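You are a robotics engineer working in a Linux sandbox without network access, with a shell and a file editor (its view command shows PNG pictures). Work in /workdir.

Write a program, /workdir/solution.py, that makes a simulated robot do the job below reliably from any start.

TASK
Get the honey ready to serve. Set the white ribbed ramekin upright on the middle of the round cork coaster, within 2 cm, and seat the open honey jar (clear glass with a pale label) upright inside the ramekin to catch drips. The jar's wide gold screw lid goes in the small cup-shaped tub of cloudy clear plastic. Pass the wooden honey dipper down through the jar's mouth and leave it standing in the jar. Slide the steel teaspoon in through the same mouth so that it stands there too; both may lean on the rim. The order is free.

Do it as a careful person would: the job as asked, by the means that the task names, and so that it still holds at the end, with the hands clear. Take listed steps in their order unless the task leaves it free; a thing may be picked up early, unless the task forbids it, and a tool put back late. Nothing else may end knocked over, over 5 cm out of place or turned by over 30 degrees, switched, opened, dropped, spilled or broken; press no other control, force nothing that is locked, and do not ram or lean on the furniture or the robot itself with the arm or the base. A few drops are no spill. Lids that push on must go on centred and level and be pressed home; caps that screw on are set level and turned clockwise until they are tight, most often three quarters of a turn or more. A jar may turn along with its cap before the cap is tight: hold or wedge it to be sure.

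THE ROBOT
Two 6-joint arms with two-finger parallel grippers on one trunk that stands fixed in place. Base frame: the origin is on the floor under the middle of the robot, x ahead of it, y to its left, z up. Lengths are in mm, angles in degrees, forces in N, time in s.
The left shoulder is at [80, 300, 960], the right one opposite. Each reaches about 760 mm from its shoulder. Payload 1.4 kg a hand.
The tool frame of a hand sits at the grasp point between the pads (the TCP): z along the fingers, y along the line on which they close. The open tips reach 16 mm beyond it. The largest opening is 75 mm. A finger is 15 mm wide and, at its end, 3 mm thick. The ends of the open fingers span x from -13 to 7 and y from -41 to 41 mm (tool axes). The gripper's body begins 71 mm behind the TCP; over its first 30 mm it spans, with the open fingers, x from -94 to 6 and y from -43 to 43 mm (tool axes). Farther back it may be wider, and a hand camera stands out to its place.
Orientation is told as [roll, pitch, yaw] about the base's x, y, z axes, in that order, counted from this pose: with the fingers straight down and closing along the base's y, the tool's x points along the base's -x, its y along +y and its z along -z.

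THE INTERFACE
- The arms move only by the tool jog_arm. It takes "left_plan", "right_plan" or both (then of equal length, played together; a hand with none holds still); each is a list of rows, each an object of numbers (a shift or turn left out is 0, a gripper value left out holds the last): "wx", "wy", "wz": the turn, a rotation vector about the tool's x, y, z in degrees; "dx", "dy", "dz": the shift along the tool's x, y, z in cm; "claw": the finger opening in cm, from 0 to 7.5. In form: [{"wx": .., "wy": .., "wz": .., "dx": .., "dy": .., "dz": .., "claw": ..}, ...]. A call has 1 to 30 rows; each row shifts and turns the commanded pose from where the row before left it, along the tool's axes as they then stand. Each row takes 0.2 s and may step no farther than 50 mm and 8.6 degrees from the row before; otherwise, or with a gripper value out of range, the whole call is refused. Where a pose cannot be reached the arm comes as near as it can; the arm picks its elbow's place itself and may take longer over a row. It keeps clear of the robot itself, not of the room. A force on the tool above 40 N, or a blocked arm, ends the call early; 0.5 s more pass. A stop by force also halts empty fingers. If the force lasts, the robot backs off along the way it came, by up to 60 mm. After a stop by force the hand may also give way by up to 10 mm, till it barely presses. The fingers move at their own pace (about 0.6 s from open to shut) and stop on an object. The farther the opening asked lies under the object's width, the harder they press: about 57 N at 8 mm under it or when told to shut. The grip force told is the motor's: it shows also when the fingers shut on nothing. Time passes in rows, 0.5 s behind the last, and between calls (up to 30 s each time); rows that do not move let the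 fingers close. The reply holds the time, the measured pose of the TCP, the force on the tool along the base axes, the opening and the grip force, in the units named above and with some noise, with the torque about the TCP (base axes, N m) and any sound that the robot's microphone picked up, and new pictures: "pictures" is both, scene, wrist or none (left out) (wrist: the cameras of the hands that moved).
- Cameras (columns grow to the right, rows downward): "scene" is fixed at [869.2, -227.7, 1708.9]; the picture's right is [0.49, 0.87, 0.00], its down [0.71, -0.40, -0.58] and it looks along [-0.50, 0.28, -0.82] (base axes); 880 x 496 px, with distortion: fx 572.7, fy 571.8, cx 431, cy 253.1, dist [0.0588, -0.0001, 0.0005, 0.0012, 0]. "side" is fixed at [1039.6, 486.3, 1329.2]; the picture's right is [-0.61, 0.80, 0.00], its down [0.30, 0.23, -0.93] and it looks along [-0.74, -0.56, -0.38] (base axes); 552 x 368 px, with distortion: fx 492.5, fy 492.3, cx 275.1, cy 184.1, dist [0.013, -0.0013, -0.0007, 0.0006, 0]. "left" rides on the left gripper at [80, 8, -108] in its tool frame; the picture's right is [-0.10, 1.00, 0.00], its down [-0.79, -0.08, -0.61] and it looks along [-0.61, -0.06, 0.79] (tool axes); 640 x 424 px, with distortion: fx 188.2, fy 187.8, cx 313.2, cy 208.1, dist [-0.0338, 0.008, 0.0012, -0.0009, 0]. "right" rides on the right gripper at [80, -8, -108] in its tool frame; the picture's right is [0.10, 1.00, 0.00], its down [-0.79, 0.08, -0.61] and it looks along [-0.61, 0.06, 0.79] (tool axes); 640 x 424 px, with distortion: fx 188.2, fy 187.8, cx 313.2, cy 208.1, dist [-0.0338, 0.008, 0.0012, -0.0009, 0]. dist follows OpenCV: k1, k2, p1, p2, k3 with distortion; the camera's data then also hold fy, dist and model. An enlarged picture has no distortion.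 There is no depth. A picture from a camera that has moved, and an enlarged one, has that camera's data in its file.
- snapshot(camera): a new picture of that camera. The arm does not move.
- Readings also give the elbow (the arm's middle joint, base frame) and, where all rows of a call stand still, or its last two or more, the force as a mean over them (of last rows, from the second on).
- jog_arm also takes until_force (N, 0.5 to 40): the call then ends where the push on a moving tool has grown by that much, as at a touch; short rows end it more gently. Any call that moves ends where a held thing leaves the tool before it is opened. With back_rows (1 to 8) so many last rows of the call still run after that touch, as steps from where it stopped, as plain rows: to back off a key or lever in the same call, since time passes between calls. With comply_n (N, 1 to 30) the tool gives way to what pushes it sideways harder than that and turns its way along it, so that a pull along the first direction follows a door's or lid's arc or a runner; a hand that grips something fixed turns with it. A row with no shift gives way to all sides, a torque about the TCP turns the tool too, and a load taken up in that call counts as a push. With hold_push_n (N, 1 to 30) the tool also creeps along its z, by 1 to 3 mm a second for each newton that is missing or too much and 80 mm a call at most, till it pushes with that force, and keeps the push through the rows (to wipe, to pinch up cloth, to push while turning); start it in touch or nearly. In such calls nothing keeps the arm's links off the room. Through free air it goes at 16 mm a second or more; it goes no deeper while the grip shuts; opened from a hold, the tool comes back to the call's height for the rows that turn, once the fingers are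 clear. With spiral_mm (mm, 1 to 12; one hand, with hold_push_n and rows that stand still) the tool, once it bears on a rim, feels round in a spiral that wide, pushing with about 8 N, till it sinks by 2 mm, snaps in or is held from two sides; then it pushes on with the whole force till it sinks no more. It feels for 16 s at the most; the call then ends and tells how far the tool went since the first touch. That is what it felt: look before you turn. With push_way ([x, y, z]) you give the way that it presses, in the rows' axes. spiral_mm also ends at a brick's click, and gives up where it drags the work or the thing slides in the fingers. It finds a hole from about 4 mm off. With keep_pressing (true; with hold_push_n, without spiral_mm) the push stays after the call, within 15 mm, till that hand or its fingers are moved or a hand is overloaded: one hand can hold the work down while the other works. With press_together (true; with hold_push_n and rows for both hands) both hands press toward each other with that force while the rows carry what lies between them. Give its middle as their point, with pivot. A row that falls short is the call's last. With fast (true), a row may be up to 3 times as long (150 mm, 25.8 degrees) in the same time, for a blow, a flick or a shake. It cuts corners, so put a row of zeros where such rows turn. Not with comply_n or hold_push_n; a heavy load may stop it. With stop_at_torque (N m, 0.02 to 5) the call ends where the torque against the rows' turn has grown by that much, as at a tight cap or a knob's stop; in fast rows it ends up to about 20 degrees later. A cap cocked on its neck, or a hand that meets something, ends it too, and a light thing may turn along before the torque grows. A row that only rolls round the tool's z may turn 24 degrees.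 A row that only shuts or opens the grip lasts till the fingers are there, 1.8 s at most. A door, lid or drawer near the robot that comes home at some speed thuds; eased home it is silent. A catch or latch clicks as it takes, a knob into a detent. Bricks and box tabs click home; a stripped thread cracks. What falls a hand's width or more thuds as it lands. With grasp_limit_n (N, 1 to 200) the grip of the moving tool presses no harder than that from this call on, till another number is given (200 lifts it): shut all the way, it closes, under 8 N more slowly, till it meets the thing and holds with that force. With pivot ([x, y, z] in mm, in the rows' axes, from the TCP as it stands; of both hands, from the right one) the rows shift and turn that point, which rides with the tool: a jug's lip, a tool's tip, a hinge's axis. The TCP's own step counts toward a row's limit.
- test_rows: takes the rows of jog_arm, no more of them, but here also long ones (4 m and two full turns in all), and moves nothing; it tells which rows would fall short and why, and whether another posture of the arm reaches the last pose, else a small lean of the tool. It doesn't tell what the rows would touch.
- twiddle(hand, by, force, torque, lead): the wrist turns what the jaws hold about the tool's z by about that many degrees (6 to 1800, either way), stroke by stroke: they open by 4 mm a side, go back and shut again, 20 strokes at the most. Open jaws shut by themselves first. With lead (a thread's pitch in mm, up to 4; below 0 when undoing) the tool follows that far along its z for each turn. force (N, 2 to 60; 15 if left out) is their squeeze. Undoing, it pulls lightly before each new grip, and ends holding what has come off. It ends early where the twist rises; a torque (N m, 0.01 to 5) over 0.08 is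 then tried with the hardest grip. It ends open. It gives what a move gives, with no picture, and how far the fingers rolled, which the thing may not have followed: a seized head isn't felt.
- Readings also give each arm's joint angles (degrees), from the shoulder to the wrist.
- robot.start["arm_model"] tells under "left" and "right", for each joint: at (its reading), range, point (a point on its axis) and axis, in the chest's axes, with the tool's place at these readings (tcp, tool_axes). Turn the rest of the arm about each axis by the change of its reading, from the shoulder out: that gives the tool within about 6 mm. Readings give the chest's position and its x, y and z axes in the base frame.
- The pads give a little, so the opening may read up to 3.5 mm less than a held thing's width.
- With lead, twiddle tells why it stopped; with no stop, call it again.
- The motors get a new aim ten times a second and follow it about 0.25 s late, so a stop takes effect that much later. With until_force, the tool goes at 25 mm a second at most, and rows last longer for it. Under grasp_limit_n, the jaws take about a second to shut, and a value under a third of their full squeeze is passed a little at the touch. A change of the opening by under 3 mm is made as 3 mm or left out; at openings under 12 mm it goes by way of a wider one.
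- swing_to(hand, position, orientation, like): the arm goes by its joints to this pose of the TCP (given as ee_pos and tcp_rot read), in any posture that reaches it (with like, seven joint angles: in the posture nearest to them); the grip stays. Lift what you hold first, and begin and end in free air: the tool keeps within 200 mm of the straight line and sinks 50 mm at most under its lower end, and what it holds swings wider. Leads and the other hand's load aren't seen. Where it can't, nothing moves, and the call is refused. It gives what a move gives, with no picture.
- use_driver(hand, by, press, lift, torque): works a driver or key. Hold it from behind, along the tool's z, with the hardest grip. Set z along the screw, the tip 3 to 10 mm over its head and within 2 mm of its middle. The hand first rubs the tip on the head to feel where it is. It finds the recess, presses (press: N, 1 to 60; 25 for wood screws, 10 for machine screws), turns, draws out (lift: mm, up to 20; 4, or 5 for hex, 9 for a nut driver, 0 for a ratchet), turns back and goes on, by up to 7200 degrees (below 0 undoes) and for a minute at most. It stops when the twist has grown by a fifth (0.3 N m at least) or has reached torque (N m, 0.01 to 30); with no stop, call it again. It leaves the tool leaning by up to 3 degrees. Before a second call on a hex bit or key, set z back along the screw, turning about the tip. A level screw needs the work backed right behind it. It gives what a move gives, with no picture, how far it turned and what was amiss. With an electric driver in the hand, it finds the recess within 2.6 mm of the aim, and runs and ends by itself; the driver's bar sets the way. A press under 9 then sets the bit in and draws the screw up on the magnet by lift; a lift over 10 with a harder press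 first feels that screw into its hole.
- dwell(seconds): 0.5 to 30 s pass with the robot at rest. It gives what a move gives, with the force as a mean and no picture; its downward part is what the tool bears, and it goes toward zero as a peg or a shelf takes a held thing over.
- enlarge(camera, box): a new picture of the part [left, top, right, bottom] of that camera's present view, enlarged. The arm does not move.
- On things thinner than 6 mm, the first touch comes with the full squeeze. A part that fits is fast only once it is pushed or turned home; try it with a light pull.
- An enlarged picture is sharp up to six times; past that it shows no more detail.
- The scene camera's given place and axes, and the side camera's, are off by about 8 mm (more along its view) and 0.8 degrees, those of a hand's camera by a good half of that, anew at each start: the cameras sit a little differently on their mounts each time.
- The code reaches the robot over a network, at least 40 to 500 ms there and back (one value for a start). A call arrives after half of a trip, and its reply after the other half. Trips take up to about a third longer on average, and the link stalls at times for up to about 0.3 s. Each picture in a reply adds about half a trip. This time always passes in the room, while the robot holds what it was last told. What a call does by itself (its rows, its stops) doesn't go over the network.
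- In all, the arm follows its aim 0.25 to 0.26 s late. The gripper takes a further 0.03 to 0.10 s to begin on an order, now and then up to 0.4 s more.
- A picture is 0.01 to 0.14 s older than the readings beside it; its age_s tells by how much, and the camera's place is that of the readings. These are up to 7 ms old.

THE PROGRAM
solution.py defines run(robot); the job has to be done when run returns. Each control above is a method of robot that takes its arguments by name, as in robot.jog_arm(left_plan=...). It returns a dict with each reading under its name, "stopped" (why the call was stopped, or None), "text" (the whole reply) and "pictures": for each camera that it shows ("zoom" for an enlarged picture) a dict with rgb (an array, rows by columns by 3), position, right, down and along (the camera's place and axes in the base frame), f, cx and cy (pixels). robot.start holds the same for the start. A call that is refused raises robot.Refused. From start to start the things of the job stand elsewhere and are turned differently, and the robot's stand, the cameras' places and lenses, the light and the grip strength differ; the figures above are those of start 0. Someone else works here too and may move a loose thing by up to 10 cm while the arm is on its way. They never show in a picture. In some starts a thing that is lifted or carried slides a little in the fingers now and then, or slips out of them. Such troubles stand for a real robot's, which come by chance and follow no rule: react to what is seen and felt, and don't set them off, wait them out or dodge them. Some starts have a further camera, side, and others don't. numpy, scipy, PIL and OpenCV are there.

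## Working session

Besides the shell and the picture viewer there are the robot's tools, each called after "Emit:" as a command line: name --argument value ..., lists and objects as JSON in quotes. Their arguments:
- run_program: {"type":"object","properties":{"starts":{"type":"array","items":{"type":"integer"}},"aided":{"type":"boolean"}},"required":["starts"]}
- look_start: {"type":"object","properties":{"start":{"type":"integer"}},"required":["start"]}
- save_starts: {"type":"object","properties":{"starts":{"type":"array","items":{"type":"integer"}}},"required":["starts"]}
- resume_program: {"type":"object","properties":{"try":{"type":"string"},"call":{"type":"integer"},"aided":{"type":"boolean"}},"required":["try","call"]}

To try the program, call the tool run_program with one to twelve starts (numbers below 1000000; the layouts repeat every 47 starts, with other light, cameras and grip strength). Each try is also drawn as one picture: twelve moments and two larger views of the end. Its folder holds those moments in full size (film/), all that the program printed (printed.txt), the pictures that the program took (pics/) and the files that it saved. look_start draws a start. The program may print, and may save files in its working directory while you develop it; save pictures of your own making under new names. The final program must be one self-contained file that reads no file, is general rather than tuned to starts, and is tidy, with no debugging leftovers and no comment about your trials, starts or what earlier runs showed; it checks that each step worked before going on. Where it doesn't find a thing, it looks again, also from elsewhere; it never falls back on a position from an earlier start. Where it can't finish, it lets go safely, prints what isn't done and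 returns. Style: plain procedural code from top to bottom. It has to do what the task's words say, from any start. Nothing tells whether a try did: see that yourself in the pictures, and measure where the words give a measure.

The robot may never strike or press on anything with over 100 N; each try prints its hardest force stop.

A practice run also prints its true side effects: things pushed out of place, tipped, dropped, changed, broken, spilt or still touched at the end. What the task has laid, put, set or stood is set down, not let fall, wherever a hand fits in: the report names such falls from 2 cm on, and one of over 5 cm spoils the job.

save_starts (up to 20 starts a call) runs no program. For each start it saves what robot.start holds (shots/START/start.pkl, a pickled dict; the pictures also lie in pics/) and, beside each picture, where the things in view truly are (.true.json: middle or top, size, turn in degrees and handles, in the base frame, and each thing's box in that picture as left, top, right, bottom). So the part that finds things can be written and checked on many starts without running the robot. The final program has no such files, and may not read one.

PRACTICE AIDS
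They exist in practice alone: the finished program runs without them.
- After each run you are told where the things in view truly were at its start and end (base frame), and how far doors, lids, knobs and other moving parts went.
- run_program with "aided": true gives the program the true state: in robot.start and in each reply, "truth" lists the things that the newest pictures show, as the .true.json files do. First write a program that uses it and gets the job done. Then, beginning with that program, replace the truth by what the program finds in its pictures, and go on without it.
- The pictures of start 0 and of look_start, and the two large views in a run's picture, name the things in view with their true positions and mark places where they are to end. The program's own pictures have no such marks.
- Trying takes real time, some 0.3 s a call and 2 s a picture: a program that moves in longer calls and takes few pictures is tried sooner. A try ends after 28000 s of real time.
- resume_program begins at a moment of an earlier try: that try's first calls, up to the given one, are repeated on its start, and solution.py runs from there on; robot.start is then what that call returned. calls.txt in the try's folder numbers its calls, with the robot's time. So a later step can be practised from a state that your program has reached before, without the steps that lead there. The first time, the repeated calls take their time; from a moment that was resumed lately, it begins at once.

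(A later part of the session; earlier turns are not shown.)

```bash
cd /workdir && cat src/d_room.py src/e_motion.py src/f_seeing.py src/g_finding.py
```

```text
# ---------------------------------------------------------------- keeping clear

# A hand is a set of balls (x, y, z, radius) in the tool frame; a thing is a set of cylinders (radius, from, to).
FINGER = np.array([(2, 1.5, 12, 4), (-5, 1.5, 12, 4), (1, 2.5, 2, 5), (-12, 2.5, 2, 5), (0, 4, -11, 6), (-20, 4, -11, 6),
                   (-2, 7, -26, 8), (-30, 7, -26, 8), (-5, 10, -42, 11), (-42, 8, -42, 10), (-6, 12, -58, 12), (-62, 10, -60, 11)])
BODY = np.array([(x, y, -82, 17) for x in (-10, -44, -78) for y in (-28, 0, 28)]
                + [(-44, 0, -115, 31), (-44, 0, -150, 31), (-44, 0, -185, 38), (15, 0, -115, 14), (50, 0, -118, 14),
                   (91, -8, -124, 19), (91, 8, -124, 19)], float)
SOLIDS = {name: [(RADIUS[name], 0, HEIGHT[name])] for name in HEIGHT}
SOLIDS.update(jar=[(35, 0, 72), (28, 72, 96)], dipper=[(4.5, -70, 30), (12, 30, 70)], spoon=[(6, -70, 25), (13, 25, 70)])


def hand_balls(opening):
    finger = FINGER + [0, opening / 2, 0, 0]
    return np.concatenate([finger, finger * [1, -1, 1, 1], BODY])


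def thing_balls(name, pose):
    """Balls along a thing's surface."""
    if name in UTENSILS:
        balls = np.array([(0, 0, z, 4 if z < 30 else 10) for z in range(-66, 61, 14)], float)
    else:
        balls = np.array([(r * np.cos(a), r * np.sin(a), z, 0) for r, low, high in SOLIDS[name]
                          for z in np.linspace(low, high, 2 + (high - low) // 40) for a in np.arange(12) * np.pi / 6])
    return np.concatenate([apply(pose, balls[:, :3]), balls[:, 3:]], 1)


def clearance(job, poses, balls, skip=()):
    """Least gap between balls carried by each pose and the things, or the counter, other than those to skip."""
    points = apply(poses.astype(np.float32), balls[:, :3].astype(np.float32))
    gap = np.full(points.shape[:-1], 200.0) if 'counter' in skip else points[..., 2] - COUNTER
    for name, pose in job.places.items():
        if name not in skip:
            p = apply(inverse(pose).astype(np.float32), points.reshape(-1, 3)).reshape(points.shape)
            out = np.hypot(p[..., 0], p[..., 1])
            for r, low, high in SOLIDS[name]:
                a, b = out - r, np.abs(p[..., 2] - (low + high) / 2) - (high - low) / 2
                gap = np.minimum(gap, np.hypot(np.maximum(a, 0), np.maximum(b, 0)) + np.minimum(np.maximum(a, b), 0))
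    return (gap - balls[:, 3]).min(-1)


def overhang(job, points):
    """How far points lie outside the part of the counter that is known from the things on it."""
    low, high = job.known_counter
    return np.maximum(low - points[..., :2], points[..., :2] - high).max(-1)


def fall_risk(job, poses, height):
    """The held thing is carried low, well inside the counter and not over other things."""
    below = middle(job.held, poses) * [1, 1, 0] + UP * COUNTER
    gap = clearance(job, shift(below), np.array([[0, 0, 5, 25.0]]), ('counter', job.held))
    return (height / 50) ** 2 + (np.maximum(overhang(job, below) + 50, 0) / 20) ** 2 + np.clip(20 - gap, 0, 40) / 20


def route(job, hand, start, goal):
    """Waypoints (joint angles) between two postures: up and inward as far as it takes to stay clear."""
    balls, skip = hand_balls(job.reply[hand + '_width']), ('counter',)
    if job.held:
        balls, skip = np.concatenate([balls, thing_balls(job.held, job.in_hand)]), ('counter', job.held)

    def detours(q):
        pose = tool_pose(hand, q)
        inward = (shoulder(hand) - pose[:3, 3]) * [1, 1, 0]
        steps = [inward / length(inward) * a + UP * b for a in (0, -50, 35, 80, 150) for b in (0, 30, 60, 100, 150)]
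        options, room = reach_for(hand, shift(steps[1:]) @ pose)
        return np.concatenate([[q], options[room > 2]])

    def cost(a, b, count):
        poses = tool_pose(hand, np.linspace(*np.broadcast_arrays(a, b), count))
        steps = length(np.diff(poses[..., :3, 3], axis=0))
        above = (apply(poses, balls[:, :3])[..., 2] - balls[:, 3]).min(-1) - COUNTER
        gap = np.minimum(clearance(job, poses, balls, skip), 2 * above)[1:]
        risk = fall_risk(job, poses[1:] @ job.in_hand, above[1:]) if job.held else 0
        return (steps * (1 + risk + np.maximum(40 - gap, 0) ** 2 / 100 + 200 * (gap < 3))).sum(0)

    first, last = detours(start), detours(goal)
    total = cost(start, first, 10)[:, None] + cost(first[:, None], last, 22) + cost(last, goal, 10)
    i, j = np.unravel_index(total.argmin(), total.shape)
    return [first[i]] * int(i > 0) + [last[j]] * int(j > 0) + [goal]


# ---------------------------------------------------------------- moving the arms

FRICTION = np.array([0.12, 0.55, 0.3, 0.3, 0.2, 0.2])  # how far each joint trails its command
# Parked, an arm is out of the fixed cameras' way, and its own camera overlooks the counter.
PARKED = {hand: np.array([27.0 * side, -36, 95, 76, -43 * side, 82 * side]) for hand, side in SIDE.items()}


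class Mishap(Exception):
    """A step did not go as planned."""


def posture(job, hand):
    """The arm's true joint angles, as far as they are known."""
    return joint_angles(hand, read_pose(job.reply, hand)) + job.joint_error[hand]


def tool(job, hand):
    return tool_pose(hand, posture(job, hand))


def restart_command(job, hand):
    """Takes the arm's command to lie where the arm is."""
    pose = read_pose(job.reply, hand)
    q = joint_angles(hand, pose)
    job.arm[hand] = SimpleNamespace(command=pose, aim=q, sent=q, lead=np.zeros(6), trim=np.zeros(6))


def jog(job, hand, rows, **options):
    job.reply = job.robot.jog_arm(**{hand + '_plan': rows}, **options)
    off = untwist(inverse(job.arm[hand].command) @ read_pose(job.reply, hand))
    if job.reply['stopped'] or length(off[:3]) > 45 or length(off[3:]) > 10:
        restart_command(job, hand)
        raise Mishap(f"the {hand} arm stopped: {job.reply['stopped'] or 'it cannot follow'}")


def row_count(poses, step):
    """Rows that a finely sampled path needs at that many millimetres a row."""
    moves = untwist(inverse(poses[:-1]) @ poses[1:])
    return int(len(moves) * max(length(moves[:, :3]).max() / step, length(moves[:, 3:]).max() / (step / 5))) + 1


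def drive(job, hand, path):
    """Plays a path of true joint angles, leading each joint by its friction."""
    arm = job.arm[hand]
    poses = [arm.command]
    for q in path - job.joint_error[hand]:
        arm.lead = np.clip(arm.lead + 3 * (q - arm.aim), -FRICTION, FRICTION)
        span = np.array([arm.sent, np.clip(q + arm.lead + arm.trim, JOINT_LOW, JOINT_HIGH)])
        poses.extend(tool_pose(hand, np.linspace(*span, row_count(tool_pose(hand, span), 38) + 1)[1:]))
        arm.aim, arm.sent = q, span[1]
    poses = np.array(poses)
    steps = untwist(inverse(poses[:-1]) @ poses[1:]) / [10, 10, 10, 1, 1, 1]
    rows = [dict(zip(('dx', 'dy', 'dz', 'wx', 'wy', 'wz'), map(float, step))) for step in steps]
    for i in range(0, len(rows), 30):
        arm.command = poses[min(i + 30, len(rows))]
        jog(job, hand, rows[i:i + 30])


def swing(job, hand, goal):
    """Goes to a posture by a route that is clear of the things."""
    path = [job.arm[hand].aim + job.joint_error[hand]]
    for q in route(job, hand, path[0], goal):
        count = row_count(tool_pose(hand, np.linspace(path[-1], q, 20)), 30 if not job.held else 22 if job.held in UTENSILS else 15)
        path += [*np.linspace(path[-1], q, count + 1)[1:], q]
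    drive(job, hand, np.array(path[1:]))


def glide(job, hand, goal, step=10):
    """Goes straight toward a tool pose, once."""
    arm = job.arm[hand]
    start = tool_pose(hand, arm.aim + job.joint_error[hand])
    move = untwist(inverse(start) @ goal)
    count = row_count(twist(np.linspace(0, move, 3)), step)
    path, room = reach_for(hand, start @ twist(np.linspace(0, move, count + 1)[1:]))
    if room.min() < -8:
        raise Mishap(f'the {hand} arm cannot reach there')
    drive(job, hand, path)


def shortfall(job, hand, goal, point):
    """How far a point of the tool frame still is from where the goal pose puts it."""
    return (goal - tool(job, hand))[:3] @ [*point, 1]


def trim(job, hand, goal, point, gain):
    """Corrects the joints' commands for how far the tool, and above all one point of it, is from the goal."""
    q = posture(job, hand)
    back = inverse(tool_pose(hand, q) @ shift(point))
    effect, miss = untwist(back @ tool_pose(hand, q + np.eye(6)) @ shift(point)), untwist(back @ goal @ shift(point))
    arm = job.arm[hand]
    effect[((arm.sent <= JOINT_LOW) & (effect @ miss < 0)) | ((arm.sent >= JOINT_HIGH) & (effect @ miss > 0))] = 0
    arm.trim = np.clip(arm.trim + np.clip(gain * np.linalg.solve(effect @ effect.T + np.eye(6), effect @ miss), -1.2, 1.2), -4, 4)


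def settle(job, hand, goal, within=1.5, point=(0, 0, 0), slack=4.0):
    """Goes straight to a tool pose, till a point of the tool is within so much sideways and the slack in height."""
    glide(job, hand, goal)
    for _ in range(8):
        miss = shortfall(job, hand, goal, point)
        if length(miss[:2]) < within and abs(miss[2]) < max(slack, within):
            return
        trim(job, hand, goal, point, 0.7)
        glide(job, hand, goal)


def travel(job, hand, goal, within=4.0, point=(0, 0, 0)):
    swing(job, hand, joint_angles(hand, goal))
    settle(job, hand, goal, within, point)


def touch_down(job, hand, goal, point=(0, 0, 0), way=UP, lowest=-14, press=10):
    """Comes down toward a tool pose till something bears the hand. Returns how high above the pose it ends."""
    height, lag = -shortfall(job, hand, goal, point)[2], 0
    ahead = (tool_pose(hand, job.arm[hand].aim + job.joint_error[hand]) - goal)[2] @ [*point, 1] - height
    while lag < (4 if job.held and height < 5 else press) and height > lowest:  # pressing would push a held thing outward
        step = np.clip(height / 4, 4, 8)
        glide(job, hand, shift(way * (height - step) + UP * (ahead - lag)) @ goal, 4)
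        sunk = height + shortfall(job, hand, goal, point)[2]
        height, lag = height - sunk, lag + step - sunk
        if sunk > 0.4 * step:
            trim(job, hand, shift(way * height) @ goal, point, 0.5)
    return height


def set_fingers(job, hand, opening, force=200):
    jog(job, hand, [{'claw': opening / 10}, {'dx': 0.0}], grasp_limit_n=force)
    return job.reply[hand + '_width']


def park(job, hand):
    job.arm[hand].trim[:] = 0
    swing(job, hand, PARKED[hand])
    job.robot.swing_to(hand=hand, position=job.reply[hand + '_ee_pos'], orientation=job.reply[hand + '_tcp_rot'],
                       like=job.reply[hand + '_joint angles'])  # makes the command known again
    restart_command(job, hand)


# ---------------------------------------------------------------- cameras and their calibration

FINGERTIPS = np.array([0.0, 0.0, 10.0])


def stated_pose(picture):
    pose = shift(picture['position'])
    pose[:3, :3] = Rotation.from_matrix(np.array([picture['right'], picture['down'], picture['along']]).T).as_matrix()
    return pose


def camera_pose(job, camera, q=None):
    """Where a camera truly is, as far as that is known; a hand's camera for the joint readings q."""
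    error = twist(job.camera_error[camera])
    if camera not in SIDE:
        return job.mount[camera] @ error
    q = posture(job, camera) if q is None else q + job.joint_error[camera]
    return tool_pose(camera, q) @ shift(FINGERTIPS) @ error @ shift(-FINGERTIPS) @ job.mount[camera]


def take_view(job, camera, points, box=None):
    """An enlarged picture round these points, with the arms masked out; None if they are out of the camera's view."""
    whole = job.robot.start['pictures'][camera]
    size = np.array(whole['rgb'].shape[1::-1])
    if box is None:
        lens = np.array([[whole['f'], 0, whole['cx']], [0, whole['f'], whole['cy']], [0, 0, 1]])
        corners = np.clip(np.transpose(pixels({'lens': lens, 'pose': camera_pose(job, camera)}, np.eye(4), points)), 0, size)
        if np.ptp(corners, axis=0).min() < 12:
            return None
        half = np.maximum(np.ptp(corners, axis=0), size / 6) / 2
        centre = np.clip((corners.min(0) + corners.max(0)) / 2, half, size - half)
        box = [*(centre - half), *(centre + half)]
    picture = job.robot.enlarge(camera=camera, box=[int(v) for v in box])['pictures']['zoom']
    q = joint_angles(camera, stated_pose(picture) @ inverse(job.mount[camera])) if camera in SIDE else None
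    view = make_view(picture, camera_pose(job, camera, q), np.mean(points, axis=0))
    view.update(camera=camera, q=q)
    for hand in SIDE:
        *joints, pose = links(hand, posture(job, hand))
        balls = hand_balls(job.reply[hand + '_width'])
        hide(view, apply(pose, balls[:, :3]), balls[:, 3], np.mean(points, axis=0))
        if hand != camera:
            for a, b in zip(joints, joints[1:]):
                hide(view, np.linspace(a[:3, 3], b[:3, 3], 9), np.full(9, 42), np.mean(points, axis=0))
    return view


def hide(view, centres, radii, target):
    """Leaves out of the matching what lies behind these balls."""
    depth = (centres - view['pose'][:3, 3]) @ view['pose'][:3, Z]
    for u, v, z, r in zip(*pixels(view, np.eye(4), centres), depth, radii):
        if 2 * r < z < length(target - view['pose'][:3, 3]) + 30:
            cv2.circle(view['clear'], (int(u), int(v)), int(r * view['lens'][0, 0] / z), 0.0, -1)


def without(view, name, pose):
    """The view with all that this thing covers left out of the matching."""
    clear = view['clear'].copy()
    for r, low, high in SOLIDS[name]:
        rims = [((r + 2) * np.cos(a), (r + 2) * np.sin(a), z) for z in (low - 1, high + 1) for a in np.arange(12) * np.pi / 6]
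        cv2.fillConvexPoly(clear, cv2.convexHull(np.transpose(pixels(view, pose, rims)).astype(np.int32)), 0.0)
    return {**view, 'clear': clear}


def surroundings(name, pose, margin):
    """Points that span a thing and a margin round it."""
    points = thing_balls(name, pose)[:, :3]
    return np.concatenate([points + margin * step for step in np.concatenate([np.eye(3), -np.eye(3)]) * [1, 1, 0.5]])


def note_sighting(job, view, name, pose):
    """Keeps where a camera saw a thing at rest, for the calibration."""
    if name not in job.mark:
        job.mark[name] = len(job.marks)
        job.marks.append(middle(name, job.places[name]))
    seen = inverse(view['pose'])[:3] @ [*middle(name, pose), 1]
    job.sightings.append((view['camera'], view['q'], job.mark[name], seen))


def calibrate(job):
    """Fits the joints' and cameras' errors and the things' places to all sightings; the latest count the most."""
    cameras = list(job.mount)
    sizes = [[0.4, 0.4, 1.0, 0.5, 0.5, 0.5] if camera in SIDE else [8, 8, 14, 0.8, 0.8, 0.8] for camera in cameras]
    usual = [[*job.finger_shift[camera], 0, 0, 0] if camera in SIDE else [0] * 6 for camera in cameras]
    marks = np.array(job.marks)
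    groups = []
    for camera in cameras:
        mine = [sighting[1:] for sighting in job.sightings if sighting[0] == camera]
        if mine:
            q, index, seen = (np.array(column) for column in zip(*mine))
            elsewhere = np.minimum(length(q - q[-1]) / 20, 1.5) if camera in SIDE else 0
            groups.append((camera, q, index, seen, 0.6 + elsewhere + 0.001 * length(seen)))

    def misfit(v):
        job.joint_error = dict(zip(SIDE, v[:12].reshape(2, 6)))
        errors = v[12:12 + 6 * len(cameras)].reshape(-1, 6)
        job.camera_error = dict(zip(cameras, errors))
        marks[:, :2] = v[12 + 6 * len(cameras):].reshape(-1, 2)
        out = [v[:12] / 2.0, ((errors - usual) / sizes).ravel()]
        for camera, q, index, seen, size in groups:
            miss = apply(inverse(camera_pose(job, camera, q)), marks[index, None])[:, 0] - seen
            ray = seen / length(seen)[:, None]
            along = (miss * ray).sum(1, keepdims=True)
            miss = (miss - along * ray) / size[:, None] + ray * along / (0.025 * length(seen)[:, None])
            excess = (miss ** 2).sum(1, keepdims=True) / 4 + 1e-9
            out.append((miss * np.sqrt(np.log1p(excess) / excess)).ravel())  # a false sighting counts for little
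        return np.concatenate(out)

    start = np.concatenate([*job.joint_error.values(), *job.camera_error.values(), marks[:, :2].ravel()])
    misfit(least_squares(misfit, start, x_scale='jac', ftol=1e-4, max_nfev=40).x)
    job.marks = list(marks)
    for name, index in job.mark.items():
        move = shift((marks[index] - middle(name, job.places[name])) * [1, 1, 0])
        for thing in [name] + [other for other in job.done if name in beneath(other)]:
            job.places[thing] = move @ job.places[thing]


def measure_fingers(job, hand, views):
    """Finds how the hand's camera sits from where its open fingers show in several pictures."""
    lens = views[0]['lens']
    brightest = {'rgb': np.max([view['rgb'] for view in views], axis=0), 'f': lens[0, 0], 'cx': lens[0, 2], 'cy': lens[1, 2]}
    view, (points, ways) = make_view(brightest, job.mount[hand], FINGERTIPS), finger_outline()

    def score(offsets, blur):
        return edge_match(view, shift(offsets), points, ways, edges(view, False, 0.7 * blur))

    grid = np.stack(np.meshgrid(*[np.arange(-16, 17, 2.0)] * 3), -1).reshape(-1, 3)
    rough = grid[score(grid, 2).argmax()]
    offset = rough + climb(lambda v, blur: score(rough + v, blur), np.full(3, 2.0), 10)
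    if score(offset, 0.5) > 0.7:
        job.finger_shift[hand] = -offset


# ---------------------------------------------------------------- finding the things

# Scores from which a close picture counts as showing a thing; the easiest things come first.
SHOWS = {'coaster': 0.66, 'dipper': 0.55, 'lid': 0.6, 'ramekin': 0.6, 'jar': 0.48, 'spoon': 0.6, 'tub': 0.47}
SHOWS_AT_HOME = {'ramekin': 0.35, 'jar': 0.4, 'lid': 0.3, 'dipper': 0.15, 'spoon': 0.25}
OFF_CENTRE = {'ramekin': 17, 'jar': 9, 'lid': 18, 'dipper': 28, 'spoon': 28}
WORK_LOW, WORK_HIGH = np.array([310.0, -480.0]), np.array([830.0, 520.0])
WORK_AREA = np.array([(x, y, COUNTER + z) for x in (330, 800) for y in (-430, 480) for z in (0, 90)])
HAND_BOX = [150, 20, 480, 238]  # the part of a hand's picture that shows the counter and the fingertips


def fixed_cameras(job):
    return [camera for camera in job.mount if camera not in SIDE]


def spot(view, name, pose, reach):
    """The best (pose, score) for a thing at rest within reach of this pose."""
    if view is None:
        return pose, 0.0
    return likely_places(view, name, pose[:2, 3] - reach, pose[:2, 3] + reach, 2, rise_of(name, pose))[0]


def sight(view, name, pose, reach):
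    """Like spot. A hand's height is not known well, so its camera tells how far away a round thing is by its size."""
    if view is None or view['camera'] not in SIDE:
        return spot(view, name, pose, reach)
    if name in UTENSILS:
        pose = spot(view, name, pose, reach)[0]
        return refine([view], name, pose, [0, 1.5, 1.5, 1.5, 0, 8], 10, 1, 0.002, pose)
    fits = []
    for rise in (-12, 0, 12):
        near = spot(view, name, shift(UP * rise) @ pose, reach)[0]
        ray = middle(name, near) - view['pose'][:3, 3]
        about = shift(middle(name, near)) @ hand_pose(heading(ray), angle_between(ray, -UP))
        fits.append(refine([view], name, near, [1.5, 1.5, 0.03 * length(ray), 0, 0, 0], 10, 1, 0.002, about))
    return max(fits, key=lambda fit: fit[1])


def put_on_map(job, name, pose):
    """Notes a thing's new place, which earlier sightings say nothing about."""
    job.places[name] = pose
    job.mark.pop(name, None)


def forget(job, name):
    job.places.pop(name, None)
    job.mark.pop(name, None)
    job.done.discard(name)


def deny(job, name, why):
    """Notes that a hand has not found a thing at its place."""
    job.denied.append((name, job.places[name][:3, 3]))
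    forget(job, name)
    raise Mishap(why)


def doubt(job, name, pose, weak):
    """What speaks against a thing being here: another is here, or a hand found none. Weak finds count on known counter only."""
    taken = clearance(job, np.eye(4), thing_balls(name, pose), (name, 'counter')) < -12
    outside = weak and overhang(job, pose[:3, 3]) > 40
    return taken + outside + 0.08 * sum(other == name and length(place - pose[:3, 3]) < 15 for other, place in job.denied)


def search(job, name, views, weak=False):
    """Looks for a thing all over the counter in these views, and then closely at the likeliest places."""
    places = [(score - doubt(job, name, pose, weak), view, pose)
              for view in views for pose, score in likely_places(view, name, WORK_LOW, WORK_HIGH, 7)]
    best, best_score = None, SHOWS[name] * (0.65 if weak else 1)
    for _, view, pose in sorted((place for place in places if place[0] > 0), key=lambda place: -place[0])[:5]:
        view = take_view(job, view['camera'], surroundings(name, pose, 35))
        pose, score = spot(view, name, pose, 25)
        score -= doubt(job, name, pose, weak)
        if score > best_score:
            best, best_score = (view, name, pose), score
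        if best_score > max(SHOWS[name], 0.62):
            break
    if best:
        put_on_map(job, *best[1:])
        note_sighting(job, *best)
    return best is not None


def sight_all(job, view, reach):
    """Notes where a view shows each thing that is on the map."""
    for name in job.mark:
        pose, score = sight(view, name, job.places[name], reach)
        if score > 0.9 * SHOWS[name]:
            note_sighting(job, view, name, pose)
    if job.sightings:
        calibrate(job)


def look_round(job, hand, target):
    """Has a hand look at a point from three sides: to calibrate the arm, and for things not yet found."""
    views = []
    for yaw, tilt, roll, back in ((0, 45, 0, 240), (-15, 45, -55, 215), (15, 55, 55, 230)):
        for farther in range(0, 200, 30):
            pose = shift(target) @ hand_pose(heading(target - shoulder(hand)) + yaw, tilt + farther / 10) @ spin(Z, roll)
            pose = pose @ shift(-35, 0, -back - farther)
            q, room = reach_for(hand, pose)
            if room > 8 and clearance(job, pose, hand_balls(75)) > 40:
                swing(job, hand, q)
                views.append(take_view(job, hand, [target], HAND_BOX))
                sight_all(job, views[-1], 30 if sum(s[0] == hand for s in job.sightings) > 3 else 75)
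                views[-1]['pose'] = camera_pose(job, hand, views[-1]['q'])
                for name in SHOWS:
                    if name not in job.places:
                        search(job, name, views[-1:])
                break
    if views:
        measure_fingers(job, hand, views)
    park(job, hand)


def look_at(job, camera, name, reach):
    """Looks closely at a thing at rest and corrects its place. Returns its pose as this camera has it, or None."""
    view = take_view(job, camera, surroundings(name, job.places[name], reach + 10))
    seen, score = sight(view, name, job.places[name], reach)
    if score < (0.75 if camera in SIDE else 0.62) * SHOWS[name]:
        return None
    if length((seen - job.places[name])[:2, 3]) > (28 if camera in SIDE else 8):
        put_on_map(job, name, at_rest(name, seen))
    if camera in SIDE or name not in job.mark:
        job.places[name] = at_rest(name, seen)
        note_sighting(job, view, name, seen)
        calibrate(job)
        seen = camera_pose(job, camera, view['q']) @ inverse(view['pose']) @ seen
    return shift(UP * rise_of(name, seen)) @ at_rest(name, seen)


def follow(job, name):
    """If a thing at its destination has been pushed aside with all that bears it, moves them on the map."""
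    stack = [other for other in job.places if other in beneath(name) or other in job.done and INTO[other] in beneath(name)]

    def score(moves, blur):
        return np.mean([match(job.overviews[0], other, shift(moves) @ job.places[other], blur) / SHOWS[other]
                        for other in stack if other not in UTENSILS], axis=0)

    move = climb(score, np.array([10, 10, 1e-6]), 10, 2)
    if length(move) > 6 and score(move, 0.5) > max(score(0 * move, 0.5), 0.3) + 0.2:
        for other in stack:
            put_on_map(job, other, shift(move) @ job.places[other])


def set_right(job, view, names):
    """The camera pose from which these things would be where the view shows them, and how well they show (about 1)."""
    about = shift(middle(names[0], job.places[names[0]]) - view['pose'][:3, 3]) @ view['pose']

    def score(v, blur):
        moved = about @ twist(v) @ inverse(about)
        return np.mean([match(view, name, moved @ job.places[name], blur) / SHOWS[name] for name in names], axis=0)

    reach = 8 if view['camera'] in SIDE else 4
    best = climb(score, np.array([reach, reach, 0, 0, 0, 0.7]) + 1e-6, 10, 2)
    return about @ inverse(about @ twist(best)) @ view['pose'], score(best, 0.5)


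def views_at_seat(job, name, pose, busy=None):
    """Views of a thing at or over its destination, each set right by where it shows the destination."""
    seat, views, missed = INTO[name], [], 0
    place = job.places[seat]
    for camera in job.mount:
        view = camera != busy and take_view(job, camera, np.concatenate([surroundings(name, pose, 40), surroundings(seat, place, 40)]))
        if view:
            rest = without(view, name, pose)
            eye, score = set_right(job, rest, beneath(name))
            if score > 0.4:
                views.append({**view, 'pose': eye})
            else:
                missed += share(rest, 'clear', np.eye(4), thing_balls(seat, place)[:, :3]) > 0.6
    if busy and missed and not views:
        raise Mishap(f'the {seat} is no longer where it was')
    return views


def standing_poses(jar, name):
    """The ways in which a utensil can stand in the jar."""
    radii, rim, tip = ((8, 16, 23, 29), 22, spin(Y, 3.5) @ shift(4.2, 0, 0)) if name == 'spoon' else ((7, 14, 21), 20, np.eye(4))
    feet = [(0, 0)] + [(r * np.cos(a), r * np.sin(a)) for r in radii for a in np.arange(0, 2 * np.pi, 7.5 / r)]
    foot, side = np.array(feet)[:, None], np.radians(np.arange(0, 360, 8))[:, None]
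    across = rim * np.hstack([np.cos(side), np.sin(side)]) - foot
    poses = shift(foot[..., 0], foot[..., 1], FLOOR['jar'] + 1) @ spin(Z, heading(across))
    poses = poses @ spin(Y, 180 + np.degrees(np.arctan2(length(across), 90)))
    poses = poses[..., None, :, :] @ spin(Z, np.arange(0, 360, 45 if name == 'spoon' else 360))
    return (jar @ poses @ tip @ shift(0, 0, -70)).reshape(-1, 4, 4)


def see_at_home(job, name, busy):
    """The pose at its destination that fits a thing best, and its score."""
    seat = job.places[INTO[name]]
    pose = shift(UP * FLOOR[INTO[name]]) @ seat @ (shift(UP * 70) @ spin(Y, 180) if name in UTENSILS else np.eye(4))
    views = views_at_seat(job, name, pose, busy)
    if not views:
        return pose, 0.0
    if name not in UTENSILS:
        spread = {'ramekin': [6, 6, 0, 0, 0, 0], 'jar': [3, 3, 0, 0, 0, 0], 'lid': [3, 3, 6, 10, 10, 0]}[name]
        return refine(views, name, pose, spread, 10, 3, 0.004)
    for other in job.done & {'ramekin', 'dipper'} if name == 'spoon' else ():  # their edges could be taken for its own
        views = [without(view, other, job.places[other]) for view in views]
    poses = standing_poses(seat, name)
    pose = poses[sum(match(view, name, poses, 1.5) for view in views).argmax()]
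    pose = refine(views, name, pose, [2, 2, 1, 2, 2, 8], 10, 3, 0.004)[0]
    return pose, np.mean([match(view, name, pose) for view in views])


def is_ready(job, name):
    """Whether a thing's destination is in its own final place."""
    return name in INTO and INTO[name] in (job.done if INTO[name] in INTO else job.places)


def is_home(job, name, busy=None):
    """Whether the cameras show a thing at its destination; if so, the map gets its pose there."""
    if not is_ready(job, name):
        return False
    pose, score = see_at_home(job, name, busy)
    if score < SHOWS_AT_HOME[name] or length((middle(name, pose) - job.places[INTO[name]][:3, 3])[:2]) > OFF_CENTRE[name]:
        return False
    put_on_map(job, name, pose)
    return True
```

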